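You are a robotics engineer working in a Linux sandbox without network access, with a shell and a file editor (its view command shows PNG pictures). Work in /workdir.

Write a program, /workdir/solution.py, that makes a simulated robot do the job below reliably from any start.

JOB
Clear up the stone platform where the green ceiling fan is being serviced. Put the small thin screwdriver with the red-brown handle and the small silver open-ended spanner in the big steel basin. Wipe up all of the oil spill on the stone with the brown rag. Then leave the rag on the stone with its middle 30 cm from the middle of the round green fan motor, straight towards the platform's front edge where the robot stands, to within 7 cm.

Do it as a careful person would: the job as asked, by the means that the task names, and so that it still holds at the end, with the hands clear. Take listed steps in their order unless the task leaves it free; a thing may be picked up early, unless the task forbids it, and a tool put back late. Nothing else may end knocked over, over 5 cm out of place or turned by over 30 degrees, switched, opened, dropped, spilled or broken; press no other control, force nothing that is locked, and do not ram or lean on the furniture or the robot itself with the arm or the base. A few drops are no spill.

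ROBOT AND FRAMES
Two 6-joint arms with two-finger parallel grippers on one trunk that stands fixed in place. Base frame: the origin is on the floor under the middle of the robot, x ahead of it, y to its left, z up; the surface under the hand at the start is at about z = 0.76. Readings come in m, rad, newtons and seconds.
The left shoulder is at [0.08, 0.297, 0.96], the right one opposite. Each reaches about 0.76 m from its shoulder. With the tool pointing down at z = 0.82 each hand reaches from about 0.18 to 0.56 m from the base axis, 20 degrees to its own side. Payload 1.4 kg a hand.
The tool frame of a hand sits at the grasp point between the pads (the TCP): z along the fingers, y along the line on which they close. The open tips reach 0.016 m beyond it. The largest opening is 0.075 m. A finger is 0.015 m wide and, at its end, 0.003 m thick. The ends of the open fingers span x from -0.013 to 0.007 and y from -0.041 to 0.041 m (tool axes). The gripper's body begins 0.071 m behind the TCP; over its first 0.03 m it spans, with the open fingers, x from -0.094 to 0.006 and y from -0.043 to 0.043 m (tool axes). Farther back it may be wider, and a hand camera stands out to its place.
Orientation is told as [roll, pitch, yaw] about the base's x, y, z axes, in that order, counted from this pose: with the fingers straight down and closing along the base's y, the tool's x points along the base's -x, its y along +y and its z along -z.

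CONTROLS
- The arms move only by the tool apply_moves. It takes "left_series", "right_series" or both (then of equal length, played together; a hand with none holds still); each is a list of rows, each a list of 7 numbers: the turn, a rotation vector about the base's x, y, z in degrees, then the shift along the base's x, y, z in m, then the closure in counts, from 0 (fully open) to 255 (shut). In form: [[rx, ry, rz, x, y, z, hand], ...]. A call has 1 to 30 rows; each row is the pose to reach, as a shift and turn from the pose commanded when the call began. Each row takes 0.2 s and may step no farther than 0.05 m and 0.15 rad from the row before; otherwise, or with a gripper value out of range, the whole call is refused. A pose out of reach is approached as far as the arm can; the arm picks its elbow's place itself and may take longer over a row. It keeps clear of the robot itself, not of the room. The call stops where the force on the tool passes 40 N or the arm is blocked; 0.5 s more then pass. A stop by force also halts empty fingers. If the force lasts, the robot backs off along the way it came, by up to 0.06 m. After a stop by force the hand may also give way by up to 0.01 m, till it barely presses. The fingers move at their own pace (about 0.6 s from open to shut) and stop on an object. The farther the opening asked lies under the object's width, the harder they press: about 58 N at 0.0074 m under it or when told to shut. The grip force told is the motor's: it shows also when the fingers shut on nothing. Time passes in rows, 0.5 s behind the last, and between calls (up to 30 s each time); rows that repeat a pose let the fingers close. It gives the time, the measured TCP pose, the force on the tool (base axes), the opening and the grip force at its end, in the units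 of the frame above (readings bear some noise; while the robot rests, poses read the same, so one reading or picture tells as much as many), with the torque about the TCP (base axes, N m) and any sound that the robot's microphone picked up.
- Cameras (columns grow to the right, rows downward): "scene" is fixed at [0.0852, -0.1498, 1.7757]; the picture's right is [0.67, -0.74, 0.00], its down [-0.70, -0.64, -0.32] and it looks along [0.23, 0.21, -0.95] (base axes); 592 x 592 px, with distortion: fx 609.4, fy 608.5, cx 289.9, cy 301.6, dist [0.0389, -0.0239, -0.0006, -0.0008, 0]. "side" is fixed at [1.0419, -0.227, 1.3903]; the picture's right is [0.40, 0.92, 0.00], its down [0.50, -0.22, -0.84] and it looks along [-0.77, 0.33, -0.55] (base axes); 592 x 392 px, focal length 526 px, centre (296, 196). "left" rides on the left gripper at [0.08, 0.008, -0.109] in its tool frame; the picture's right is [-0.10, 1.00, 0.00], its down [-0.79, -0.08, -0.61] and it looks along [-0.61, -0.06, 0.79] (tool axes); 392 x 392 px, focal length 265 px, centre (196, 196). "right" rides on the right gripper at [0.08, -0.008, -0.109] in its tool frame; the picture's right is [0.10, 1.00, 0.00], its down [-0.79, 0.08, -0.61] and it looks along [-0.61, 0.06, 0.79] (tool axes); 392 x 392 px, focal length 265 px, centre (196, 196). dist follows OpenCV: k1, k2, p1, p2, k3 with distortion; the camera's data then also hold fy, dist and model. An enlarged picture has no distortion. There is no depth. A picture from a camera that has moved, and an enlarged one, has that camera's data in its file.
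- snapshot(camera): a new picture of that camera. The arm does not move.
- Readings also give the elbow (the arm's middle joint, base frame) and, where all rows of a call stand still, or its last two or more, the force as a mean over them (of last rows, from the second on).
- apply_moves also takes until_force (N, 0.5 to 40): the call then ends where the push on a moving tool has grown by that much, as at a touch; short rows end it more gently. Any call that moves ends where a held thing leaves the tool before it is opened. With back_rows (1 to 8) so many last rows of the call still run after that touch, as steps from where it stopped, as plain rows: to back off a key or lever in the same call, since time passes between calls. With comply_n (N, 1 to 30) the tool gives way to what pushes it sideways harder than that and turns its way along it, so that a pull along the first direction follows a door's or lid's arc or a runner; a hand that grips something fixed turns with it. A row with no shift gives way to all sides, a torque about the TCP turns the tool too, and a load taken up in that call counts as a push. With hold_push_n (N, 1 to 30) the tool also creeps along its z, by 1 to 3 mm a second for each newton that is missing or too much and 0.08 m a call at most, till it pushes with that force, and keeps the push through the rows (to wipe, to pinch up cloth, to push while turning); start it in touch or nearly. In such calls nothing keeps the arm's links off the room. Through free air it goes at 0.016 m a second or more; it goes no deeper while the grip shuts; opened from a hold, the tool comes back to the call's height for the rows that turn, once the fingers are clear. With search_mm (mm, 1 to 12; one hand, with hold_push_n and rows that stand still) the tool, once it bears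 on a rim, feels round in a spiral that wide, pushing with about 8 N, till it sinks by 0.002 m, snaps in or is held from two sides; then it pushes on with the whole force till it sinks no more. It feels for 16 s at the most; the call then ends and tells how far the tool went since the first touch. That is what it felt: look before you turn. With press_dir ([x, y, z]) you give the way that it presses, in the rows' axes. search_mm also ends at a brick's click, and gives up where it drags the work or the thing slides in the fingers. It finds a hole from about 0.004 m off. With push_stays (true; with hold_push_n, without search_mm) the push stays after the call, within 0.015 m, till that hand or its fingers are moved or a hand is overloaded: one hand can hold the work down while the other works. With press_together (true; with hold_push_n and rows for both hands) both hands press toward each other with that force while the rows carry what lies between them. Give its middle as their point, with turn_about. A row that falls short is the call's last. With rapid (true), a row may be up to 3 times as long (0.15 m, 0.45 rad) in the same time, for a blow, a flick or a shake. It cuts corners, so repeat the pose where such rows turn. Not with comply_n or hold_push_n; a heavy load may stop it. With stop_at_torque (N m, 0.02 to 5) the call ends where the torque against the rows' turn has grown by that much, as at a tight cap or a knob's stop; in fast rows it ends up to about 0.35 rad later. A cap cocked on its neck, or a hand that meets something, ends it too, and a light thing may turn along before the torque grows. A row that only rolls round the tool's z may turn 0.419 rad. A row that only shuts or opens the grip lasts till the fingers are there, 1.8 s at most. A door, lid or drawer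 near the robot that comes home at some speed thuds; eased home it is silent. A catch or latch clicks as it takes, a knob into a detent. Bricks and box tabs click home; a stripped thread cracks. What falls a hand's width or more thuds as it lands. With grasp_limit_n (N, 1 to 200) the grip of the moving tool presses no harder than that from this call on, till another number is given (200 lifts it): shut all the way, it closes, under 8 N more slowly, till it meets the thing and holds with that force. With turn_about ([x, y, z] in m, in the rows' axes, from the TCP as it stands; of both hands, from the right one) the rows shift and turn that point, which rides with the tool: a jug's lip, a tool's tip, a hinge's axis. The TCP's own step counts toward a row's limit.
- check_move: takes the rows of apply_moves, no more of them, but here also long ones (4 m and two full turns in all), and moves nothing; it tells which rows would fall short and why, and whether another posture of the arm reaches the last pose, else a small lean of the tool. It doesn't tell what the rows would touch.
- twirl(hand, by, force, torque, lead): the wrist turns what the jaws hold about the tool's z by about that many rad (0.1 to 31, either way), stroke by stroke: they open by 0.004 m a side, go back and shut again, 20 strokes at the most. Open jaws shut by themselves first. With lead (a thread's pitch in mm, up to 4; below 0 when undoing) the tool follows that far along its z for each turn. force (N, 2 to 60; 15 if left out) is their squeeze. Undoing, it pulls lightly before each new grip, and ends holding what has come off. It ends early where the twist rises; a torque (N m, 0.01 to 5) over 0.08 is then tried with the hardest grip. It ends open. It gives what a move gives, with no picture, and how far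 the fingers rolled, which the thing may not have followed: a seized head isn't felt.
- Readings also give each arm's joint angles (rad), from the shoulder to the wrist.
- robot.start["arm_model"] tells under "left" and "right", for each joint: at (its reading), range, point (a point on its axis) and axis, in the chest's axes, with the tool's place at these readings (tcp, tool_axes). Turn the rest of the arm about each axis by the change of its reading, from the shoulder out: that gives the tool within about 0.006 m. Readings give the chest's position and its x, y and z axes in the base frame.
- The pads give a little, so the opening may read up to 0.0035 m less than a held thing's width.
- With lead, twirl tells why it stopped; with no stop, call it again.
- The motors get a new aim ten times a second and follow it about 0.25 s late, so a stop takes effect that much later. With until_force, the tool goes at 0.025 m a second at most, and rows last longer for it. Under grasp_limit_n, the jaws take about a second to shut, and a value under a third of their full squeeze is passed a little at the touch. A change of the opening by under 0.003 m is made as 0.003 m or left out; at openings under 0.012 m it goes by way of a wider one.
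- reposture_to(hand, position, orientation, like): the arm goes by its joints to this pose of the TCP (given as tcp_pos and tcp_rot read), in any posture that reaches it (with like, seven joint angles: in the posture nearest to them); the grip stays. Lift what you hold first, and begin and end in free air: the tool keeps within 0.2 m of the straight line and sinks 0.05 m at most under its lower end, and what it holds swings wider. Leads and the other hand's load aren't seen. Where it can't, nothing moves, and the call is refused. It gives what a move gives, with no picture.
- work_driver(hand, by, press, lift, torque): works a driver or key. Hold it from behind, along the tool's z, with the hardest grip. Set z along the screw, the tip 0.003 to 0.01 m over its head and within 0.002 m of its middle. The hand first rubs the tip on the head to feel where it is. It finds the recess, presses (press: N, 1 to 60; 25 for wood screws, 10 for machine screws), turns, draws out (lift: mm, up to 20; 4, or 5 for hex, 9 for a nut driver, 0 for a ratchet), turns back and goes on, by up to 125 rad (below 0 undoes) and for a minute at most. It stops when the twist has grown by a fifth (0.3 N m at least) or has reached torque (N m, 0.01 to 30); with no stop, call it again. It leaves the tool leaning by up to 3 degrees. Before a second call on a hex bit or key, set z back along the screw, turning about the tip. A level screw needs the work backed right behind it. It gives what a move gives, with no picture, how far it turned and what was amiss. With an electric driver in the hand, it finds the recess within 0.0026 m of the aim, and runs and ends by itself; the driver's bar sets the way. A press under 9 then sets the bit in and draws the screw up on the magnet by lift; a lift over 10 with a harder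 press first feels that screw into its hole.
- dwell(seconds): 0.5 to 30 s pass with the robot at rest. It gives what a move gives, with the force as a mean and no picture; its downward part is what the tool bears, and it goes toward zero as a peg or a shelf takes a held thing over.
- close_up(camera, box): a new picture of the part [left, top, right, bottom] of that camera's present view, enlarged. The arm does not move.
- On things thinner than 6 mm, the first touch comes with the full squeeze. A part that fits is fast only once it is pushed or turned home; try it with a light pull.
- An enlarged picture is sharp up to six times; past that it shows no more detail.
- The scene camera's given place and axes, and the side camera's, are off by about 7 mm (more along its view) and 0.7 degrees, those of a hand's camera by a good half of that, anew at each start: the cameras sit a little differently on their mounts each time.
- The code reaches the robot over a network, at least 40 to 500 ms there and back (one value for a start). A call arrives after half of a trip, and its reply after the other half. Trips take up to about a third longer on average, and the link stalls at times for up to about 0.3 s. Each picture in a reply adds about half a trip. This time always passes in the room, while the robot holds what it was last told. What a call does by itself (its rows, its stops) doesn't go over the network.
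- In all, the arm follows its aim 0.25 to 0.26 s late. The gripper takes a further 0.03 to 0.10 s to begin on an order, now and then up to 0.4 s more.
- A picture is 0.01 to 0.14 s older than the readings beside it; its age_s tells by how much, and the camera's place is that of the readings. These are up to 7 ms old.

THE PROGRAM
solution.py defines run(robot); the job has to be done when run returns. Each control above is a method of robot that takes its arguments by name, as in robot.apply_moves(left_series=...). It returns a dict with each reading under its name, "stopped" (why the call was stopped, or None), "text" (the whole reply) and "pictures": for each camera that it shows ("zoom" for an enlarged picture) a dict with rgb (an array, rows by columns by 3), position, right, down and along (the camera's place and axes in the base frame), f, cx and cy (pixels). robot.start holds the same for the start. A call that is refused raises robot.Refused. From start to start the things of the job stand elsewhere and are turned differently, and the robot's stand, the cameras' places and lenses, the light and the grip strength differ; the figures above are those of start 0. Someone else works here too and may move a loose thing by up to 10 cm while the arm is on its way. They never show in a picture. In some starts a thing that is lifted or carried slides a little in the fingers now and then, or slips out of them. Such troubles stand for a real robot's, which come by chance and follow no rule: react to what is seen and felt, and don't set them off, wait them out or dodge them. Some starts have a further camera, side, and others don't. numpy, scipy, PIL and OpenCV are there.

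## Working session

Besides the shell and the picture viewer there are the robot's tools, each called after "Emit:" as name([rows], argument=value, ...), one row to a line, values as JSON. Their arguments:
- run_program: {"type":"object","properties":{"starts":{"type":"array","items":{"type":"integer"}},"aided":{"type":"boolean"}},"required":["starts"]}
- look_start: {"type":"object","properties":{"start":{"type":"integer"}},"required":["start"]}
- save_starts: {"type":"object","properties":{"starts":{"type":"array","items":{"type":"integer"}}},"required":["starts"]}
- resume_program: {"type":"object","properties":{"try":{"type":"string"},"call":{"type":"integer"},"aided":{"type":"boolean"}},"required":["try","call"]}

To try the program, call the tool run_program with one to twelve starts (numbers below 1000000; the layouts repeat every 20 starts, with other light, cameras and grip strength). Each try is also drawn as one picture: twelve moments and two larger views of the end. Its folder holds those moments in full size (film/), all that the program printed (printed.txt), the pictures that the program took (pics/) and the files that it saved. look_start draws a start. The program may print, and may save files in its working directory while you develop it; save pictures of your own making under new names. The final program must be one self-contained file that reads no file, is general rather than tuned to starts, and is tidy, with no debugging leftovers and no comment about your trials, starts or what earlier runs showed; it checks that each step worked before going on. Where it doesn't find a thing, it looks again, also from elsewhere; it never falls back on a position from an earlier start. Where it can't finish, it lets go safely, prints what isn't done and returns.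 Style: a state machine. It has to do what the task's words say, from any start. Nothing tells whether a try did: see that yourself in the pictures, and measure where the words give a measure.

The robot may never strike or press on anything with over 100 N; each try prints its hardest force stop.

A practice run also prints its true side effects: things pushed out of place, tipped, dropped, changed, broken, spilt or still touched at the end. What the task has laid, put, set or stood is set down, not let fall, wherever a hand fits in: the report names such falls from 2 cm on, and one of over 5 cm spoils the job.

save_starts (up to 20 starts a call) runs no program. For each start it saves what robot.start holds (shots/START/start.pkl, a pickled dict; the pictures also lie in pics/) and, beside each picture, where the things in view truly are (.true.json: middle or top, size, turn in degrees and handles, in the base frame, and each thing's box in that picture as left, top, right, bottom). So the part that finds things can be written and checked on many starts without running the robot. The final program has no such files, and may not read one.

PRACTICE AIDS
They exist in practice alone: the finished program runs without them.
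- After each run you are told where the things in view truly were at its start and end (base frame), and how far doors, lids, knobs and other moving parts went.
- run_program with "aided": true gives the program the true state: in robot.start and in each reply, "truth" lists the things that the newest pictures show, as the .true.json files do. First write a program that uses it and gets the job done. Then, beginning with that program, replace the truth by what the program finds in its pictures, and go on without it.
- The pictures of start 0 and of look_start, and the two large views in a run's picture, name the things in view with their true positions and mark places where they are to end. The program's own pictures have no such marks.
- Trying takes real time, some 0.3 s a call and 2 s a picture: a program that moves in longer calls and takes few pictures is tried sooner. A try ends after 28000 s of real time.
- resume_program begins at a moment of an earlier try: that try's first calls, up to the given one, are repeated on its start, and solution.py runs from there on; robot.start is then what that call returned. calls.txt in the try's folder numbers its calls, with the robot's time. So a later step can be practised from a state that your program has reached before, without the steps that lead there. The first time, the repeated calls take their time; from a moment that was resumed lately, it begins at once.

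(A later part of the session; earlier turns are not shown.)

View /workdir/dev/v.png

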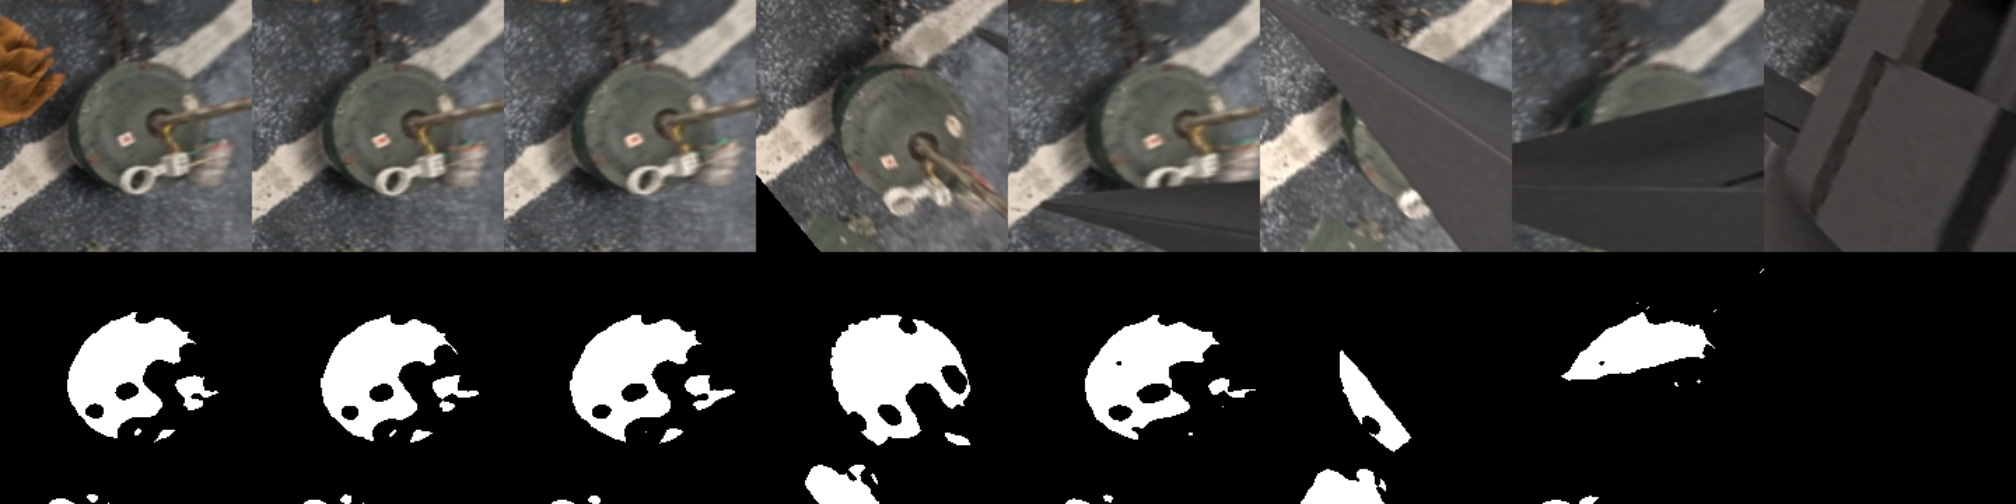

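```bash
cd /workdir && wc -l dev/*.py && cat dev/a_see.py
```

```text
   333 dev/a_see.py
   366 dev/b_move.py
   342 dev/c_job.py
    88 dev/core.py
    43 dev/d_trace.py
    19 dev/e_test.py
    13 dev/io_.py
    37 dev/kin.py
    30 dev/mock.py
    12 dev/mont.py
    19 dev/oil.py
   103 dev/per.py
    46 dev/plan.py
     9 dev/rub.py
    16 dev/sheet.py
  1041 dev/sol.py
  1058 dev/solution_010.py
    10 dev/sum.py
    20 dev/t.py
    45 dev/t10.py
    11 dev/t11.py
    16 dev/t12.py
    11 dev/t13.py
    13 dev/t14.py
    13 dev/t15.py
    21 dev/t2.py
    33 dev/t3.py
    16 dev/t4.py
    26 dev/t5.py
    27 dev/t6.py
    24 dev/t7.py
    33 dev/t8.py
    14 dev/t9.py
    49 dev/vis.py
  3957 total
"""Clear up the stone platform: two tools into the basin, wipe up the oil, lay the rag down.

Things are located on a top-down map drawn from the scene camera. Pictures of the hand cameras
are fitted to that map by the stone's speckles, which also tells where the hands truly are.
"""
from collections import Counter, namedtuple

import cv2
import numpy as np
from scipy.spatial.distance import cdist
from scipy.spatial.transform import Rotation

# Heights and sizes in metres, in the base frame.
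STONE = 0.76
AREA = (np.array([0.14, -0.50]), np.array([1.10, 0.80]))
SHELF_EDGE, SHELF_TOP = 0.16, 0.866
RIM_Z, RIM_RADII = STONE + 0.075, (0.105, 0.114)
FLOOR_Z, FLOOR_RADIUS = STONE + 0.004, 0.083
MOTOR_Z, MOTOR_RADIUS = STONE + 0.035, 0.09
TOOL_Z, RAG_Z = STONE + 0.004, STONE + 0.015
SCREWDRIVER_REACH, SPANNER_REACH = 0.074, 0.061
SPANNER_SPAN, SPANNER_WIDTH, SPANNER_HEAD_RADII = 0.0994, 0.0104, (0.012, 0.013, 0.014)
RAG_FROM_MOTOR = np.array([-0.30, 0.0])

# Ranges of Lab hue (degrees) and chroma, and the greatest lightness, with the stone balanced to grey.
Colour = namedtuple("Colour", "hues chromas lightness")
HANDLE_COLOUR = Colour((18, 52), (10, 46), 100)
RAG_COLOUR = Colour((48, 72), (14, 48), 100)
OIL_COLOUR = Colour((95, 150), (3.2, 20), 55)
MOTOR_COLOUR = Colour((95, 200), (2.2, 16), 55)

SCREWDRIVER, SPANNER, OIL, RAG = "screwdriver", "spanner", "oil", "rag"

# A tool lies along angle and extends, either way, by at most reach from the spot where it is gripped.
Tool = namedtuple("Tool", "spot angle reach")


def unit(angle):
    return np.array([np.cos(angle), np.sin(angle)])


def direction(way):
    return np.arctan2(way[1], way[0])


def distance(a, b):
    return float(np.linalg.norm(np.asarray(a)[:2] - np.asarray(b)[:2]))


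# ---------------------------------------------------------------- seeing

def project(picture, points):
    """Pixel column and row of base-frame points; NaN for points behind the camera."""
    ray = np.asarray(points) - picture["position"]
    depth = ray @ picture["along"]
    depth = np.where(depth > 0.02, depth, np.nan)
    return (picture["cx"] + picture["f"] * (ray @ picture["right"]) / depth,
            picture["cy"] + picture["f"] * (ray @ picture["down"]) / depth)


def between(values, low, high):
    return (values > low) & (values < high)


def disc(size):
    return cv2.getStructuringElement(cv2.MORPH_ELLIPSE, (size, size))


def blobs(mask, bridge):
    """The largest connected parts of a mask, gaps of some pixels bridged and specks left out."""
    closed = cv2.morphologyEx(mask.astype(np.uint8), cv2.MORPH_CLOSE, disc(bridge))
    _, labels, stats, _ = cv2.connectedComponentsWithStats(closed)
    for index in 1 + np.argsort(-stats[1:, cv2.CC_STAT_AREA])[:25]:
        if stats[index, cv2.CC_STAT_AREA] > 20:
            yield labels == index


class Map:
    """Pictures redrawn as seen from straight above, on the level plane at height z."""

    def __init__(self, pictures, area, z=STONE, pixel=0.001):
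        low, high = area
        self.pixel = pixel
        x, y = np.meshgrid(np.arange(low[0], high[0], pixel), np.arange(low[1], high[1], pixel))
        self.grid = np.dstack([x, y])
        points = np.dstack([x, y, np.full_like(x, z)])
        self.rgb = np.zeros(x.shape + (3,), np.uint8)
        self.seen = np.zeros(x.shape, bool)
        for picture in pictures:
            u, v = (np.nan_to_num(c, nan=-9.0).astype(np.float32) for c in project(picture, points))
            rows, columns = picture["rgb"].shape[:2]
            inside = between(u, -1, columns + 1) & between(v, -1, rows + 1)
            warped = cv2.remap(picture["rgb"], u - 0.5, v - 0.5, cv2.INTER_LINEAR,
                               borderMode=cv2.BORDER_REPLICATE)
            self.rgb[inside] = warped[inside]
            self.seen |= inside
        self.inner = cv2.erode(self.seen.astype(np.uint8), disc(9)) > 0

    def within(self, centre, radius):
        return np.linalg.norm(self.grid - centre, axis=2) < radius

    def peak(self, score):
        cell = np.unravel_index(np.argmax(score), score.shape)
        return float(score[cell]), self.grid[cell]

    def grey(self, blur):
        grey = cv2.cvtColor(self.rgb, cv2.COLOR_RGB2GRAY).astype(np.float32)
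        return cv2.GaussianBlur(grey, (0, 0), blur)

    def lab(self, blur=1.0):
        """Lab colours, balanced so that the stone is a neutral dark grey."""
        rgb = self.rgb.astype(np.float32)
        dull = self.seen & (np.ptp(rgb, axis=2) < 0.35 * rgb.max(axis=2))
        stone = np.median(rgb[dull], axis=0) if dull.any() else np.full(3, 84.0, np.float32)
        rgb[~self.seen] = stone
        lab = cv2.cvtColor(np.clip(rgb * (0.33 / stone), 0, 1), cv2.COLOR_RGB2Lab)
        return cv2.split(cv2.GaussianBlur(lab, (0, 0), blur))

    def coloured(self, colour, blur=1.0):
        light, a, b = self.lab(blur)
        hue, chroma = np.degrees(np.arctan2(b, a)), np.hypot(a, b)
        return between(hue, *colour.hues) & between(chroma, *colour.chromas) & (light <= colour.lightness)

    def edges(self):
        """Edge directions as double-angle vectors, so that light and dark edges count alike."""
        grey = self.grey(0.9)
        gx, gy = (cv2.Scharr(grey, -1, *order) / 32 for order in ((1, 0), (0, 1)))
        weight = self.inner / (gx * gx + gy * gy + 6)
        return np.dstack([(gx * gx - gy * gy) * weight, 2 * gx * gy * weight]).astype(np.float32)

    def trace(self, field, points, values):
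        """Mean of field times values over an outline, for the outline's origin at every pixel."""
        cells = np.round(points / self.pixel).astype(int)
        half = np.abs(cells).max()
        stencil = np.zeros((2 * half + 1, 2 * half + 1, values.shape[1]), np.float32)
        np.add.at(stencil, (cells[:, 1] + half, cells[:, 0] + half), values / len(cells))
        padded = cv2.copyMakeBorder(field, half, half, half, half, cv2.BORDER_CONSTANT)
        return cv2.matchTemplate(padded, stencil, cv2.TM_CCORR)

    def share(self, mask, points):
        return self.trace(mask.astype(np.float32), points, np.ones((len(points), 1)))

    def match_circle(self, edges, radius):
        """How well the edges follow a circle round each pixel: 1 at best, about 0 on bare stone."""
        angles = np.radians(np.arange(0, 360, 0.5))
        points = radius * unit(angles).T
        return self.trace(edges, points, unit(2 * angles).T) / np.maximum(self.share(self.inner, points), 0.6)

    def match_bar(self, edges, start, end, width):
        """How well the edges follow both sides of a straight bar."""
        angle = direction(end - start)
        line, aside = np.linspace(start, end, 60), unit(angle + np.pi / 2)
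        scores = []
        for shift in np.arange(-0.0015, 0.0016, 0.0005):
            sides = np.array([line + (shift + side * width / 2) * aside for side in (-1, 1)])
            cells = ((sides - self.grid[0, 0]) / self.pixel).astype(np.float32)
            scores.append(-np.mean(cv2.remap(edges, cells, None, cv2.INTER_LINEAR) @ unit(2 * angle)))
        return max(scores)


def around(centre, half):
    return centre - half, centre + half


def find_basin(pictures, area=AREA):
    """The middle of the basin, by the inner and outer edge of its rim."""
    view = Map(pictures, area, RIM_Z, 0.002)
    edges = view.edges()
    score, centre = view.peak(np.minimum(*(view.match_circle(edges, r) for r in RIM_RADII)))
    return centre if score > 0.5 else None


def find_basin_floor(picture, near):
    """The middle of the basin's floor as a hand above it sees it."""
    view = Map([picture], around(near, 0.16), FLOOR_Z, 0.002)
    edges = view.edges()
    scores = [view.match_circle(edges, FLOOR_RADIUS * scale) for scale in np.arange(0.92, 1.09, 0.02)]
    score, centre = view.peak(np.max(scores, axis=0) * view.within(near, 0.04))
    return centre if score > 0.45 else None


def find_motor(pictures, area=AREA):
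    """The middle of the fan motor: a dull green disc with a bare hub and no green round it."""
    view = Map(pictures, area, MOTOR_Z, 0.002)
    green = view.coloured(MOTOR_COLOUR, 1.5)
    circle = unit(np.radians(np.arange(0, 360, 2))).T
    inside, outside = (np.vstack([(MOTOR_RADIUS + step) * circle for step in steps])
                       for steps in ((-0.03, -0.02, -0.012, -0.006), (0.008, 0.014, 0.02)))
    fill = view.share(green, inside) - 1.5 * view.share(green, outside)
    fill /= np.maximum(view.share(view.inner, inside), 0.7)
    likely = (fill > 0.4) & (view.share(green, 0.01 * circle) < 0.5)
    score, centre = view.peak(view.match_circle(view.edges(), MOTOR_RADIUS) * likely)
    return centre if score > 0.36 else None


def find_rag(pictures, area=AREA):
    """The middle of the brown rag, if all of it is in view."""
    view = Map(pictures, area, RAG_Z, 0.002)
    brown = cv2.morphologyEx(view.coloured(RAG_COLOUR).astype(np.uint8), cv2.MORPH_OPEN, disc(5))
    for blob in blobs(brown, 7):
        if 0.004 < blob.sum() * view.pixel ** 2 < 0.06 and (blob & ~view.inner).sum() < 40:
            return view.grid[blob].mean(axis=0)
    return None


def rag_covers(picture, spot):
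    view = Map([picture], around(spot, 0.2), RAG_Z, 0.002)
    return view.coloured(RAG_COLOUR)[view.within(spot, 0.025)].mean() > 0.4


def oil_stain(view):
    return view.coloured(OIL_COLOUR, 0.002 / view.pixel) & view.inner


def find_oil(pictures, other_things, area=AREA):
    """Points that outline the spill: an olive patch, wholly in view, that is none of the other things."""
    view = Map(pictures, area, STONE, 0.002)
    rim = cv2.erode(view.seen.astype(np.uint8), disc(15), borderValue=0) == 0
    light, a, _ = view.lab()
    vivid_green = (a < -14) & view.inner
    stain = oil_stain(view)
    for blob in blobs(stain, 7):
        points = view.grid[blob]
        middle = points.mean(axis=0)
        width, length = sorted(cv2.minAreaRect(points.astype(np.float32))[1])
        sized = len(points) * view.pixel ** 2 > 0.0005 and width > 0.025 and length < 0.14
        apart = all(distance(middle, thing) > 0.12 for thing in other_things)
        murky = np.median(light[blob]) < 44 and not (vivid_green & view.within(middle, 0.06)).any()
        if sized and apart and murky and not (blob & rim).any():
            return view.grid[stain & view.within(middle, 0.08)]  # glare may cut the patch in parts
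    return None


def find_residue(pictures, spill):
    """Points at and round the spill's place that are still oily."""
    middle = spill.mean(axis=0)
    radius = np.linalg.norm(spill - middle, axis=1).max() + 0.05
    view = Map(pictures, around(middle, radius + 0.02))
    return view.grid[oil_stain(view) & view.within(middle, radius)]


def find_screwdriver(pictures, area=AREA):
    """The small screwdriver, by the colour and size of its handle, which has to be wholly in view."""
    view = Map(pictures, area, TOOL_Z)
    for blob in blobs(view.coloured(HANDLE_COLOUR), 5):
        points = view.grid[blob]
        middle = points.mean(axis=0)
        axes = np.linalg.svd(points - middle, full_matrices=False)[2]
        low, high = np.percentile((points - middle) @ axes.T, (1, 99), axis=0)
        length, width = high - low
        filled = len(points) * view.pixel ** 2 > 0.6 * length * width
        if 0.052 < length < 0.082 and 0.005 < width < 0.017 and filled and view.inner[blob].all():
            return Tool(middle + axes[0] * (low[0] + high[0]) / 2, direction(axes[0]), SCREWDRIVER_REACH)
    return None


def find_spanner(pictures, area=AREA):
    """The small spanner: two round heads with a shank between. Near a known place less evidence will do."""
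    view = Map(pictures, area, TOOL_Z)
    edges = view.edges()
    roundness = np.max([view.match_circle(edges, radius) for radius in SPANNER_HEAD_RADII], axis=0)
    peaks = (roundness > 0.25) & (roundness == cv2.dilate(roundness, disc(7)))
    heads, marks = view.grid[peaks], roundness[peaks]
    best, found = 0.74 if area is AREA else 0.6, None
    for i, j in np.argwhere(np.triu(np.abs(cdist(heads, heads) - SPANNER_SPAN) < 0.004)):
        middle, way, score = (heads[i] + heads[j]) / 2, heads[j] - heads[i], 0.75 * (marks[i] + marks[j])
        if score > best:
            score = min(score, view.match_bar(edges, middle - way / 3, middle + way / 3, SPANNER_WIDTH))
        if score > best:
            best, found = score, Tool(middle, direction(way), SPANNER_REACH)
    return found


TOOL_FINDERS = {SCREWDRIVER: find_screwdriver, SPANNER: find_spanner}


def camera_axes(picture):
    return np.array([picture["right"], picture["down"], picture["along"]])


def with_camera(picture, position, axes):
    return dict(picture, position=position, right=axes[0], down=axes[1], along=axes[2])


class Speckles:
    """The pattern of the stone on the scene camera's map."""

    def __init__(self, pictures):
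        self.places, self.marks = self.features(Map(pictures, AREA))

    @staticmethod
    def features(view):
        relief = view.grey(1.0) - view.grey(6.0)
        relief /= np.sqrt(cv2.GaussianBlur(relief * relief, (0, 0), 12) + 9)
        image = np.clip(128 + 45 * relief, 0, 255).astype(np.uint8)
        points, marks = cv2.SIFT_create(contrastThreshold=0.03).detectAndCompute(image, view.inner.astype(np.uint8))
        return view.grid[0, 0] + view.pixel * np.array([p.pt for p in points]).reshape(-1, 2), marks

    def pairs(self, picture):
        """Places of the same speckles: as the picture puts them, and on the map."""
        sight = picture["along"] - 0.35 * picture["down"]
        middle = picture["position"] + sight * (STONE - picture["position"][2]) / min(sight[2], -0.7)
        half = np.clip(0.9 * np.linalg.norm(middle - picture["position"]), 0.15, 0.3)
        places, marks = self.features(Map([picture], around(middle[:2], half)))
        near = np.flatnonzero(np.abs(self.places - middle[:2]).max(axis=1) < half + 0.05)
        if len(places) < 2 or len(near) < 2:
            return np.empty((0, 2)), np.empty((0, 2))
        allowed = cdist(places, self.places[near]) < 0.08
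        matches = cv2.BFMatcher().knnMatch(marks, self.marks[near], 2, mask=allowed.astype(np.uint8))
        good = [m[0] for m in matches if len(m) == 2 and m[0].distance < 0.85 * m[1].distance]
        return places[[m.queryIdx for m in good]], self.places[near[[m.trainIdx for m in good]]]

    def fit(self, picture):
        """The picture with its camera's pose fitted to the map, or None if no fit is convincing."""
        seen, mapped = self.pairs(picture)
        if len(seen) < 30:
            return None
        _, agree = cv2.findHomography(seen * 1000, mapped * 1000, cv2.RANSAC, 1.5, maxIters=5000)
        if agree is None or agree.sum() < 30:
            return None
        seen, mapped = (np.insert(points[agree.ravel() > 0], 2, STONE, axis=1) for points in (seen, mapped))
        pixels = np.column_stack(project(picture, seen))
        lens = np.array([[picture["f"], 0, picture["cx"]], [0, picture["f"], picture["cy"]], [0, 0, 1]])
        given = camera_axes(picture)
        turned, shifted = cv2.solvePnPRefineLM(mapped, pixels, lens, None,
                                               Rotation.from_matrix(given).as_rotvec().reshape(3, 1),
                                               (-given @ picture["position"]).reshape(3, 1))
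        axes = Rotation.from_rotvec(turned.ravel()).as_matrix()
        fitted = with_camera(picture, -axes.T @ shifted.ravel(), axes)
        misfit = np.linalg.norm(np.column_stack(project(fitted, mapped)) - pixels, axis=1).mean()
        plausible = (Rotation.from_matrix(axes.T @ given).magnitude() < 0.2
                     and np.linalg.norm(fitted["position"] - picture["position"]) < 0.06)
        return fitted if misfit < 1.0 and plausible else None
```

```bash
cd /workdir && cat dev/b_move.py
```

```text
# ---------------------------------------------------------------- moving

X, Y, Z = np.eye(3)
DOWN = np.diag([-1.0, 1.0, -1.0])
FINGERTIPS = np.array([-0.003, 0.0, 0.016])
HAND_CAMERA = np.array([0.08, 0.0, -0.109])
FULL_OPENING, TOOL_OPENING, RELEASE_OPENING = 0.075, 0.036, 0.024
CARRY_Z = 0.905
HOVER, LOW_HOVER = 0.10, 0.035
TILTS = np.radians(np.arange(-24, 45, 4))


class Interrupted(Exception):
    """A move or a step did not end as planned."""


def turn(axis, angle):
    return Rotation.from_rotvec(np.multiply.outer(angle, axis)).as_matrix()


def attitude(heading, tilt, lean=0.0):
    """Tool axes with the fingers tilted towards the heading and closing across it."""
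    return turn(Z, heading) @ turn(X, lean) @ turn(Y, -tilt) @ DOWN


def turn_between(start, end):
    return Rotation.from_matrix(end @ start.T).as_rotvec()


def shares(rows):
    """Equal steps up to 1, more than that many."""
    return np.linspace(0, 1, int(rows) + 2)[1:]


class Kinematics:
    """One arm's joint angles in closed form: azimuth, upper arm, elbow and three at the wrist."""

    def __init__(self, start, side):
        model = start["arm_model"][side]
        used = np.linalg.norm(model["axis"], axis=1) > 0.5
        chest = np.array(start["chest position"])
        points, axes = np.array(model["point"])[used] + chest, np.array(model["axis"])[used]
        tcp, tool = np.array(model["tcp"]) + chest, np.array(model["tool_axes"]).T
        wrist = points[5] + axes[5] * np.dot(points[4] - points[5], axes[5])
        self.base = points[0, :2]
        self.shoulder = np.array([distance(points[1], self.base), points[1, 2]])
        self.upper, self.fore, self.neck = np.linalg.norm(np.diff([*points[1:4], wrist], axis=0), axis=1)
        self.wrist = tool.T @ (wrist - tcp)
        now = self.angles(tcp, tool)
        frame = turn(Z, now[0])
        ideal = [Z, frame @ Y, frame @ Y, frame @ Y, frame @ turn(Y, now[1:4].sum()) @ X, -tool[:, 2]]
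        sense = np.sign(np.sum(axes * ideal, axis=1))
        play = np.array(model["range"])[used] - np.array(model["at"])[used, None]
        self.lowest, self.highest = np.sort(now[:, None] + sense[:, None] * play, axis=1).T
        self.lowest[2] = max(self.lowest[2], 0.15)

    def angles(self, position, axes):
        x, y, z = (position + axes @ self.wrist - [*self.base, self.shoulder[1]]).T
        azimuth = np.arctan2(y, x)
        pitch, sway, roll = Rotation.from_matrix(turn(Z, -azimuth) @ axes @ DOWN).as_euler("YXZ").T
        out = np.hypot(x, y) - self.shoulder[0] + self.neck * np.sin(pitch)
        up = z + self.neck * np.cos(pitch)
        cosine = (out ** 2 + up ** 2 - self.upper ** 2 - self.fore ** 2) / (2 * self.upper * self.fore)
        elbow = np.arccos(np.clip(cosine, -1, 1))
        upper = np.arctan2(out, up) - np.arctan2(self.fore * np.sin(elbow), self.upper + self.fore * np.cos(elbow))
        return np.array([azimuth, upper, elbow, pitch - upper - elbow, sway, roll]).T

    def pose(self, angles):
        azimuth, upper, elbow, wrist, sway, roll = angles
        slopes = np.cumsum([upper, elbow, wrist])
        lengths = np.array([self.upper, self.fore, -self.neck])
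        out, up = self.shoulder + [lengths @ np.sin(slopes), lengths @ np.cos(slopes)]
        axes = turn(Z, azimuth) @ Rotation.from_euler("YXZ", [slopes[2], sway, roll]).as_matrix() @ DOWN
        return np.append(self.base + out * unit(azimuth), up) - axes @ self.wrist, axes

    def margin(self, position, axes):
        """The angle left to the nearest joint limit; below 0 where the pose is out of reach."""
        angles = self.angles(position, axes)
        return np.minimum(angles - self.lowest, self.highest - angles).min(axis=-1)


class Arm:
    """Moves one hand to poses on the map, allowing for how far it truly is from its readings."""

    def __init__(self, robot, readings, side):
        self.robot, self.readings, self.side = robot, readings, side
        self.joints = Kinematics(robot.start, side)
        self.outward = 1 if side == "left" else -1
        self.shift, self.twist = np.zeros(3), np.eye(3)
        self.opening = FULL_OPENING

    def reading(self):
        rotation = Rotation.from_euler("xyz", self.readings[self.side + "_tcp_rot"])
        return np.array(self.readings[self.side + "_tcp_pos"]), rotation.as_matrix() @ DOWN

    def pose(self):
        position, axes = self.reading()
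        return position + self.shift, self.twist @ axes

    def as_read(self, position, axes):
        return position - self.shift, self.twist.T @ axes

    def margin(self, position, axes):
        return self.joints.margin(*self.as_read(position, axes))

    def bearing(self, place):
        return direction(place[:2] - self.joints.base)

    def tips(self):
        position, axes = self.pose()
        return position + axes @ FINGERTIPS

    def width(self):
        return self.readings[self.side + "_grip_width"]

    def holds(self):
        return self.opening == 0 and self.width() > 0.0007

    def look(self, speckles):
        """A picture from the hand, placed on the map. Where it can be fitted, the hand's error is renewed."""
        self.readings.update(self.robot.dwell(seconds=0.5))
        picture = self.robot.snapshot(camera=self.side)["pictures"][self.side]
        position, _ = self.reading()
        to_camera = picture["position"] - position
        fitted = speckles.fit(picture)
        if fitted is not None:
            self.twist = Rotation.from_matrix(camera_axes(fitted).T @ camera_axes(picture)).as_matrix()
            self.shift = fitted["position"] - self.twist @ to_camera - position
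        return with_camera(picture, position + self.shift + self.twist @ to_camera,
                           camera_axes(picture) @ self.twist.T)

    def play(self, poses, **options):
        """Runs through poses that are given as the arm reads them."""
        position, axes = self.reading()
        closure = round(255 * (1 - self.opening / FULL_OPENING))
        for first in range(0, len(poses), 30):
            part = poses[first:first + 30]
            rows = [[*np.degrees(turn_between(axes, a)).tolist(), *(p - position).tolist(), closure] for p, a in part]
            self.readings.update(self.robot.apply_moves(**{self.side + "_series": rows}, **options))
            if self.readings["stopped"]:
                raise Interrupted(self.readings["stopped"])
            position, axes = part[-1]

    def go(self, position, axes, within=0.005):
        """A straight move, made up for until the soft joints have followed."""
        goal, goal_axes = self.as_read(position, axes)
        for _ in range(3):
            start, start_axes = self.reading()
            way, twist = goal - start, turn_between(start_axes, goal_axes)
            if np.linalg.norm(way) < within and np.linalg.norm(twist) < 8 * within:
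                return
            rows = max(np.linalg.norm(way) / 0.025, np.linalg.norm(twist) / 0.12)
            self.play([(start + share * way, turn(twist, share) @ start_axes) for share in shares(rows)])
        if np.linalg.norm(goal - self.reading()[0]) > within + 0.015:
            raise Interrupted(f"the {self.side} hand fell short")

    def rise(self, height=CARRY_Z):
        """Goes up to that height, drawing in only as far as the arm's reach demands."""
        position, axes = self.pose()
        if position[2] < height - 0.015:
            inward = -unit(self.bearing(position))
            goals = [np.append(position[:2] + step * inward, height) for step in np.arange(0, 0.16, 0.01)]
            self.go(next((g for g in goals if self.margin(g, axes) > 0.08), goals[0]), axes, 0.012)

    def swing(self, end):
        """Goes to these joint angles, above everything on the stone."""
        self.rise()
        start = self.joints.angles(*self.reading())
        floor = min(self.joints.pose(angles)[0][2] for angles in (start, end))
        for count in range(1, 120):
            poses = [self.joints.pose(angles) for angles in np.linspace(start, end, count + 1)]
            if all(np.linalg.norm(p - q) < 0.04 and np.linalg.norm(turn_between(a, b)) < 0.13
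                   for (p, a), (q, b) in zip(poses, poses[1:])):
                break
        self.play([(np.append(p[:2], max(p[2], floor)), a) for p, a in poses[1:]])

    def travel(self, position, axes, speckles=None):
        """Goes to a pose by way of the free air above it; given the speckles, it finds its place up there."""
        above = np.append(position[:2], max(position[2], CARRY_Z))
        self.swing(self.joints.angles(*self.as_read(above, axes)))
        if speckles is not None:
            self.look(speckles)
        self.go(position, axes, 0.01)

    def hover(self, stance, speckles=None):
        self.travel(stance.position - HOVER * stance.axes[:, 2], stance.axes, speckles)

    def touch_down(self, stance, height, force):
        self.go(stance.position + height * Z, stance.axes, 0.008)
        self.press(force, 10)

    def release(self, opening):
        self.grip(opening)
        self.rise()

    def park(self):
        parked = np.array([0.9 * self.outward, 0.0, 1.5, -1.7, 0.0, 0.0])
        if np.abs(self.joints.angles(*self.reading()) - parked).max() > 0.15:
            self.swing(parked)

    def step_aside(self, azimuth):
        """Carries what the hand holds out of the scene camera's way, keeping it above the stone."""
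        self.swing(np.array([azimuth, 0.55, 1.1, -2.0, 0.0, 0.0]))

    def grip(self, opening):
        self.opening = opening
        self.play([self.reading()] * 2)

    def press(self, force, rows=8):
        """Sinks until the fingertips bear on what is under them."""
        self.play([self.reading()] * rows, hold_push_n=force, press_dir=[0, 0, -1])

    def rub(self, corners, force):
        """Slides through these places while pressing down, making up for how that bends the wrist outwards."""
        outward = unit(self.bearing(self.tips()))
        for start, end in zip([self.tips()[:2], *corners], corners):
            position, axes = self.reading()
            drift = outward * np.dot(self.tips()[:2] - start, outward)
            way = np.append(end - start - 0.6 * drift, 0)
            self.play([(position + share * way, axes) for share in shares(np.linalg.norm(way) / 0.022)],
                      hold_push_n=force, press_dir=[0, 0, -1])


# ---------------------------------------------------------------- planning

Stance = namedtuple("Stance", "cost spot position axes heading tilt lean along")


def hand_outline(opening):
    """Points on the fingers, their linkage, the gripper's body and its camera, in tool axes."""
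    half = opening / 2
    lines = [((-0.094, -0.045, -0.071), (-0.094, 0.045, -0.071)), ((0, 0, -0.115), (0.075, 0, -0.115))]
    for side in (-1, 1):
        lines += [((-0.02, side * (half + 0.004), 0), (-0.094, side * (half + 0.012), -0.062)),
                  ((0.007, side * (half + 0.004), 0), (0.007, side * (half + 0.008), -0.07)),
                  ((-0.005, side * (half + 0.008), 0), (-0.03, side * (half + 0.04), -0.06)),
                  ((-0.094, side * 0.045, -0.071), (0.006, side * 0.045, -0.071)),
                  ((0.088, side * 0.02, -0.102), (0.102, side * 0.02, -0.12))]
    return np.vstack([np.linspace(start, end, 5) for start, end in lines])


def gap_to_line(points, start, end):
    way = end - start
    share = np.clip((points - start) @ way / (way @ way), 0, 1)
    return np.linalg.norm(points - start - share[..., None] * way, axis=-1)


def clearance(points, basin):
    """The least gap between each set of points and the robot's own shelf or the basin's wall."""
    shelf = np.maximum(points[..., 0] - SHELF_EDGE, points[..., 2] - SHELF_TOP) - 0.015
    if basin is None:
        return shelf.min(axis=-1)
    section = np.stack([np.linalg.norm(points[..., :2] - basin, axis=-1), points[..., 2]], axis=-1)
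    wall = gap_to_line(section, np.array([FLOOR_RADIUS, STONE]), np.array([RIM_RADII[1], RIM_Z])) - 0.005
    return np.minimum(wall, shelf).min(axis=-1)


class Stances:
    """The ways of setting the fingertips down at or near a place, in arrays of equal length.

    The spots lie along and aside of lines through the place; the hand heads along them, give or take a skew.
    """

    def __init__(self, place, lines, along=(0.0,), aside=(0.0,), leans=(0.0,), skews=(0.0,)):
        grid = np.meshgrid(lines, along, aside, np.radians(leans), np.radians(skews), TILTS)
        line, self.along, self.aside, self.lean, self.skew, self.tilt = (values.ravel() for values in grid)
        self.spot = place + (self.along * unit(line) + self.aside * unit(line + np.pi / 2)).T
        self.heading = line + self.skew
        self.axes = attitude(self.heading, self.tilt, self.lean)
        self.position = np.insert(self.spot, 2, STONE, axis=1) - self.axes @ FINGERTIPS

    def best(self, arm, basin, opening, offsets, cost):
        """The cheapest stance that stays in reach and clear at each offset from it, or None."""
        outline = hand_outline(opening) @ self.axes.transpose(0, 2, 1)
        poses = [self.position + offset for offset in offsets]
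        margin = np.min([arm.margin(position, self.axes) for position in poses], axis=0)
        gap = np.min([clearance(outline + position[:, None], basin) for position in poses], axis=0)
        cost = cost + 60 * np.maximum(0, 0.4 - margin) + 3000 * np.maximum(0, 0.025 - gap)
        cost[(margin < 0.05) | (gap < 0.004)] = np.inf
        i = np.argmin(cost)
        if np.isinf(cost[i]):
            return None
        return Stance(cost[i], self.spot[i], self.position[i], self.axes[i],
                      self.heading[i], self.tilt[i], self.lean[i], self.along[i])

    def way_in(self):
        """Offsets along the way down to a stance: from carrying height, along the fingers."""
        back = -self.axes[:, :, 2]
        above = HOVER * back
        above[:, 2] = CARRY_Z - self.position[:, 2]
        return [above, HOVER * back, HOVER * back / 2, 0.05 * Z, -0.005 * Z]


def plan_pick(arm, tool, basin, failed, begun=None):
    """How this arm best takes a tool, shunning the headings that failed and keeping to a pick already begun."""
    ways = Stances(tool.spot, (tool.angle, tool.angle + np.pi), along=(-0.018, -0.009, 0, 0.009, 0.018),
                   leans=(-10, -5, 0, 5, 10), skews=(-30, -20, -10, 0, 10, 20, 30))
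    cost = np.degrees(np.abs(ways.tilt) + 5 * np.abs(ways.lean) + 2 * np.abs(ways.skew)) + 500 * np.abs(ways.along)
    for heading in failed:
        cost += 30 * (np.cos(ways.heading - heading) > 0.9)
    if begun is not None:
        cost += 1000 * (np.cos(ways.heading - begun.heading) < 0.9)
    return ways.best(arm, basin, TOOL_OPENING, ways.way_in(), cost)


def held_ends(tool, pick):
    """How far a tool may reach behind and ahead of the fingertips that took it."""
    return np.array([-tool.reach, tool.reach]) - pick.along


def plan_stow(arm, pick, ends, basin, taken):
    """How this arm best lays the held tool flat on the basin's floor, beside the lines in taken."""
    ways = Stances(basin, np.radians(np.arange(-180, 180, 15)), along=(-ends.mean(),),
                   aside=(-0.02, 0, 0.02), leans=(-16, -8, 0, 8, 16))
    slant = np.degrees(np.abs(ways.tilt - pick.tilt))
    cost = slant + 0.03 * slant ** 2 + 0.5 * np.degrees(np.abs(ways.lean - pick.lean)) + 5 * (ways.aside == 0)
    body = ways.spot[:, None] - basin + np.linspace(*ends, 9)[:, None] * unit(ways.heading).T[:, None]
    for start, end in taken:
        cost += 300 * np.maximum(0, 0.03 - gap_to_line(body, start, end)).mean(axis=1)
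        cost += 500 * np.maximum(0, 0.03 - gap_to_line(ways.spot - basin, start, end))
    above = np.outer(CARRY_Z - ways.position[:, 2], Z)
    return ways.best(arm, basin, RELEASE_OPENING, [above, 0.04 * Z, -0.002 * Z], cost)


def plan_rag(arm, place, basin):
    """How this arm best takes or lays the rag there, or as near to there as it reaches."""
    ways = Stances(place, arm.bearing(place) + np.radians([-20, 0, 20]), along=np.arange(-0.07, 0.001, 0.005))
    cost = np.degrees(np.abs(ways.tilt - 0.25) + 0.2 * np.abs(ways.heading - arm.bearing(place))) - 600 * ways.along
    return ways.best(arm, basin, FULL_OPENING, ways.way_in(), cost)


def wiping_path(arm, oily, advance=0.008, overshoot=0.05):
    """A zigzag across the arm's direction, out over the oily points and back, ending at their middle.

    The strokes overshoot, because friction makes the hand trail them.
    """
    bearing = arm.bearing(oily.mean(axis=0))
    frame = np.array([unit(bearing), unit(bearing + np.pi / 2)])
    (near, right), (far, left) = np.percentile(oily @ frame.T, (0, 100), axis=0)
    lanes = np.arange(near - 2 * advance, far + 2 * advance, advance)
    lanes = np.concatenate([lanes, lanes[-2::-1] - advance / 2])
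    sides = np.resize([right - overshoot, left + overshoot], len(lanes))
    return np.vstack([np.column_stack([lanes, sides]) @ frame, oily.mean(axis=0)])


def plan_wipe(arm, path, basin):
    """A stance at the end of a path, in an attitude in which this arm can rub all along it."""
    middle = path[-1]
    ways = Stances(middle, arm.bearing(middle) + np.radians([-20, 0, 20]))
    cost = np.degrees(np.abs(ways.tilt - 0.1) + 0.2 * np.abs(ways.heading - arm.bearing(middle)))
    corners = [np.append(corner - middle, 0) for corner in cv2.convexHull(path.astype(np.float32))[:, 0]]
    return ways.best(arm, basin, 0.0, ways.way_in() + corners, cost)


def vantage(arm, place, height=0.36):
    """A pose from which the hand camera looks at a place as steeply as the arm allows, or None."""
    heading = arm.bearing(place)
    for tilt in TILTS[TILTS > -0.1]:
        axes = attitude(heading, tilt)
        camera = np.append(place - height * np.tan(tilt + 0.33) * unit(heading), STONE + height)
        position = camera - axes @ HAND_CAMERA
        if arm.margin(position, axes) > 0.15:
            return position, axes
    return None
```

```bash
cd /workdir && cat dev/c_job.py; cat dev/build.sh
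```

```text
# ---------------------------------------------------------------- the job

UNDONE = {SCREWDRIVER: "the screwdriver is not in the basin", SPANNER: "the spanner is not in the basin",
          OIL: "the oil is not all wiped up", RAG: "the rag does not lie 30 cm in front of the motor"}
MAX_TRIES, MAX_INTERRUPTIONS = 10, 20
LOOKOUTS = [np.array([x, y]) for x in (0.85, 0.58, 0.38) for y in (0.15, 0.5, -0.15)]


class Eyes:
    """Takes the pictures in which things are looked for."""

    def __init__(self, robot, arms):
        self.robot, self.arms = robot, arms
        self.scene = robot.start["pictures"]["scene"]
        self.size = np.array(self.scene["rgb"].shape[1::-1])
        self.overview = self.speckles = None

    def scene_part(self, low, high):
        box = [int(value) for value in (*low, *high)]
        return self.robot.close_up(camera="scene", box=box)["pictures"]["zoom"]

    def mosaic(self):
        half = self.size // 2
        return [self.scene_part(half * corner, half * corner + half) for corner in ((0, 0), (0, 1), (1, 0), (1, 1))]

    def renew_overview(self):
        self.overview = self.mosaic()
        self.speckles = Speckles(self.overview)

    def through(self, arm):
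        return arm.look(self.speckles)

    def look_at(self, place):
        """Pictures of a place: one from the nearest free hand, none if no hand can see it."""
        free = sorted((arm for arm in self.arms if not arm.holds()), key=lambda a: distance(a.joints.base, place))
        for arm in free:
            pose = vantage(arm, place)
            if pose is not None:
                make_room_for(arm, self.arms)
                arm.travel(*pose)
                return [self.through(arm)]
        return []

    def look_closely(self, place, radius):
        """An enlarged scene picture of a place, or a hand's picture where that camera doesn't cover it."""
        ring = np.insert(place + radius * unit(np.arange(8) * np.pi / 4).T, 2, STONE, axis=1)
        pixels = np.column_stack(project(self.scene, ring))
        if not np.all((pixels > 0) & (pixels < self.size)):
            return self.look_at(place)
        half = min(np.ptp(pixels, axis=0).max(), self.size.min() / 2)
        middle = np.clip(pixels.mean(axis=0), half, self.size - half)
        return [self.scene_part(middle - half, middle + half)]

    def search(self, finder, *likely):
        """Looks for a thing in the overview, then with the hands: at the likely places, then all round."""
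        found = finder(self.overview)
        for place in (*likely, *LOOKOUTS):
            if found is None and place is not None:
                found = finder(self.look_at(place))
        return found


def make_room_for(arm, arms):
    for other in arms:
        if other is not arm and not other.holds():
            other.park()


class Job:
    """The state machine: each state is a method that returns the next state, or None at the end."""

    def __init__(self, robot):
        self.robot = robot
        readings = dict(robot.start)
        self.arms = [Arm(robot, readings, side) for side in ("left", "right")]
        self.eyes = Eyes(robot, self.arms)
        self.done, self.given_up, self.tries = set(), set(), Counter()
        self.basin = self.motor = self.rag = self.spill = self.oily = self.lost_at = None
        self.step = self.tool = self.arm = self.pick = None
        self.failed_picks, self.basin_contents = [], []

    def run(self):
        state, interruptions = self.survey, 0
        while state is not None:
            try:
                state = state()
            except (Interrupted, self.robot.Refused, ValueError, cv2.error) as trouble:
                print(f"{state.__name__} was interrupted: {trouble}")
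                interruptions += 1
                if interruptions > MAX_INTERRUPTIONS + 2:
                    break
                state = self.recover if interruptions < MAX_INTERRUPTIONS else self.abandon
        undone = [text for step, text in UNDONE.items() if step not in self.done]
        print("Not done: " + "; ".join(undone) + "." if undone else "The job is done.")

    def may_try(self):
        """Counts one more try at the present step, and gives the step up after too many."""
        self.tries[self.step] += 1
        if self.tries[self.step] > MAX_TRIES:
            self.given_up.add(self.step)
        return self.step not in self.given_up

    def survey(self):
        for arm in self.arms:
            arm.park()
        self.eyes.renew_overview()
        self.basin = self.eyes.search(find_basin, self.basin)
        return self.check_oil if self.basin is None else self.check_tools

    # The tools

    def check_tools(self):
        """Turns to the first tool that lies outside the basin."""
        for name, finder in TOOL_FINDERS.items():
            if name in self.given_up:
                continue
            tool = finder(self.eyes.overview)
            if tool is None and name not in self.done:
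                tool = (finder(self.eyes.look_at(self.basin), around(self.basin, 0.2))
                        or self.eyes.search(finder, self.lost_at))
            if tool is not None and distance(tool.spot, self.basin) > RIM_RADII[0]:
                self.done.discard(name)
                self.step, self.tool = name, tool
                return self.approach_tool
            (self.done if tool is not None or name in self.done else self.given_up).add(name)
        return self.check_oil

    def plan_tool(self, arm, begun=None):
        """The cost of picking and stowing the tool with this arm, and the stance to pick it in."""
        failed = [heading for other, heading in self.failed_picks if other is arm]
        pick = plan_pick(arm, self.tool, self.basin, failed, begun)
        stow = pick and plan_stow(arm, pick, held_ends(self.tool, pick), self.basin, self.basin_contents)
        return (pick.cost + stow.cost, pick) if stow else (np.inf, None)

    def see_tool_again(self):
        """Looks through the hand; tells how far the tool's ends are from where they were, or None."""
        before = self.tool
        seen = TOOL_FINDERS[self.step]([self.eyes.through(self.arm)], around(before.spot, 0.18))
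        if seen is None:
            return None
        self.tool = seen
        return distance(seen.spot, before.spot) + seen.reach * abs(np.sin(seen.angle - before.angle))

    def approach_tool(self):
        plans = {arm: self.plan_tool(arm) for arm in self.arms}
        self.arm = arm = min(self.arms, key=lambda a: plans[a][0])
        self.pick = plans[arm][1]
        if self.pick is None or not self.may_try():
            self.given_up.add(self.step)
            return self.survey
        make_room_for(arm, self.arms)
        arm.rise()
        arm.opening = TOOL_OPENING
        arm.hover(self.pick, self.eyes.speckles)
        moved = self.see_tool_again()
        if moved is None:
            return self.recover
        if moved > 0.03:
            return self.approach_tool
        revised = self.plan_tool(arm, self.pick)[1]
        if revised is None or np.cos(revised.heading - self.pick.heading) < 0.9:
            self.failed_picks.append((arm, self.pick.heading))
            return self.approach_tool
        self.pick = revised
        return self.pick_tool

    def pick_tool(self):
        arm, pick, planned = self.arm, self.pick, self.tool.spot
        arm.go(pick.position - HOVER * pick.axes[:, 2], pick.axes, 0.012)
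        arm.go(pick.position - LOW_HOVER * pick.axes[:, 2], pick.axes)
        if (self.see_tool_again() or 0) > 0.015:
            return self.approach_tool
        arm.go(pick.position + np.append(self.tool.spot - planned, 0.016 + 0.02 * abs(pick.lean)), pick.axes, 0.002)
        arm.press(3, 10)
        # Closing part way lets leaning fingertips sink further before they meet the flat tool.
        arm.grip(0.02)
        arm.press(4, 4)
        arm.grip(0)
        if not 0.004 < arm.width() < 0.016:
            arm.release(TOOL_OPENING)
            return self.recover
        arm.rise()
        return self.stow_tool

    def stow_tool(self):
        arm, ends = self.arm, held_ends(self.tool, self.pick)
        stow = plan_stow(arm, self.pick, ends, self.basin, self.basin_contents)
        if stow is None or not arm.holds():
            return self.recover
        position = stow.position
        for move, height in ((arm.travel, CARRY_Z), (arm.go, RIM_Z + 0.03)):
            move(np.append(position[:2], height), stow.axes)
            floor = find_basin_floor(self.eyes.through(arm), self.basin)
            if floor is None:
                return self.find_basin_again
            position = stow.position + np.append(floor - self.basin, FLOOR_Z - STONE)
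        arm.touch_down(stow._replace(position=position), 0.016, 3)
        if not arm.holds() or arm.tips()[2] > FLOOR_Z + 0.028:
            return self.recover
        arm.release(RELEASE_OPENING)
        self.basin_contents.append([stow.spot - self.basin + end * unit(stow.heading) for end in ends])
        self.done.add(self.step)
        self.failed_picks = []
        return self.survey

    def find_basin_again(self):
        """With the tool in hand, steps aside so that the scene camera sees where the basin is now."""
        self.arm.step_aside(0.45 * self.arm.outward)
        basin = find_basin(self.eyes.mosaic())
        if basin is None or not self.may_try():
            return self.recover
        self.basin = basin
        return self.stow_tool

    # The oil and the rag

    def check_oil(self):
        self.motor = self.eyes.search(find_motor, self.motor)
        if self.spill is None and OIL not in self.given_up:
            things = [thing for thing in (self.basin, self.motor) if thing is not None]
            self.spill = self.oily = self.eyes.search(lambda pictures: find_oil(pictures, things))
            if self.spill is None:
                self.given_up.add(OIL)
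        self.rag = self.eyes.search(find_rag, self.lost_at, self.rag)
        if self.rag is None or OIL in self.done | self.given_up:
            return self.check_rag
        self.step = OIL
        return self.grip_rag

    def check_rag(self):
        self.step = RAG
        if self.rag is None or self.motor is None:
            return self.finish
        miss = distance(self.rag, self.motor + RAG_FROM_MOTOR)
        if miss < min(0.03 + 0.008 * self.tries[RAG], 0.06):
            self.done.add(RAG)
        return self.finish if RAG in self.done | self.given_up else self.grip_rag

    def rag_cost(self, arm):
        """How hard it is for this arm to take the rag and do the present step with it."""
        take = plan_rag(arm, self.rag, self.basin)
        use = (plan_wipe(arm, wiping_path(arm, self.oily), self.basin) if self.step == OIL
               else plan_rag(arm, self.motor + RAG_FROM_MOTOR, self.basin))
        return (take.cost if take else np.inf) + (use.cost if use else 1000)

    def grip_rag(self):
        if not self.may_try():
            return self.check_rag
        self.arm = arm = min(self.arms, key=self.rag_cost)
        make_room_for(arm, self.arms)
        arm.opening = FULL_OPENING
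        for back in (HOVER, HOVER / 2):
            self.pick = pick = plan_rag(arm, self.rag, self.basin)
            if pick is None:
                return self.survey
            (arm.travel if back == HOVER else arm.go)(pick.position - back * pick.axes[:, 2] + 0.02 * Z, pick.axes)
            if not rag_covers(self.eyes.through(arm), pick.spot):
                return self.survey
        arm.touch_down(pick, 0.025, 4)
        arm.grip(0)
        arm.rise()
        if not arm.holds():
            return self.recover
        return self.wipe if self.step == OIL else self.lay_rag

    def wipe(self):
        arm, force = self.arm, min(5 + self.tries[OIL], 8)
        path = wiping_path(arm, self.oily)
        stance = plan_wipe(arm, path, self.basin)
        if stance is None:
            return self.lay_rag
        arm.hover(stance)
        if not arm.holds():
            return self.recover
        arm.touch_down(stance, 0.025, force)
        arm.rub(path, force)
        arm.rise()
        return self.inspect

    def inspect(self):
        """Holds the rag aside, still above the stone, and looks for what is left of the oil."""
        arm, middle = self.arm, self.spill.mean(axis=0)
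        arm.step_aside(arm.bearing(middle) + 0.7 * arm.outward)
        pictures = self.eyes.look_closely(middle, 0.06)
        if not pictures or not arm.holds():
            return self.recover
        residue = find_residue(pictures, self.spill)
        if len(residue) == 0:
            self.done.add(OIL)
            return self.lay_rag
        self.oily = residue
        # After every second round the rag is laid down, to be gripped afresh.
        return self.wipe if self.tries[OIL] % 2 and self.may_try() else self.lay_rag

    def lay_rag(self):
        arm = self.arm
        stance = None if self.motor is None else plan_rag(arm, self.motor + RAG_FROM_MOTOR, self.basin)
        if stance is None:
            return self.recover
        arm.hover(stance)
        arm.go(stance.position + 0.012 * Z, stance.axes, 0.008)
        arm.release(FULL_OPENING)
        self.rag = stance.spot
        return self.survey

    # Trouble and the end

    def recover(self):
        """Notes the failed try, sets what is still held down where it was taken, and frees the hand."""
        arm, pick = self.arm, self.pick
        self.arm = None
        if arm is not None and pick is not None:
            self.lost_at = arm.tips()[:2]
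            if self.step in TOOL_FINDERS:
                self.failed_picks.append((arm, pick.heading))
        for arm in self.arms:
            if arm.holds():
                arm.hover(pick)
                arm.touch_down(pick, 0.02, 2)
            if arm.opening == 0:
                arm.release(TOOL_OPENING)
        return self.survey

    def abandon(self):
        """Sets down what is held right where the hands are."""
        for arm in self.arms:
            if arm.holds():
                for _ in range(3):
                    arm.press(2, 30)
                arm.release(TOOL_OPENING)
        return self.finish

    def finish(self):
        for arm in self.arms:
            arm.park()
        return None


def run(robot):
    Job(robot).run()
cd /workdir
if [ "$1" = final ]; then cat dev/a_see.py dev/b_move.py dev/c_job.py > solution.py; else cat dev/a_see.py dev/b_move.py dev/c_job.py dev/d_trace.py > solution.py; fi
cat dev/a_see.py dev/b_move.py dev/c_job.py > dev/sol.py
```

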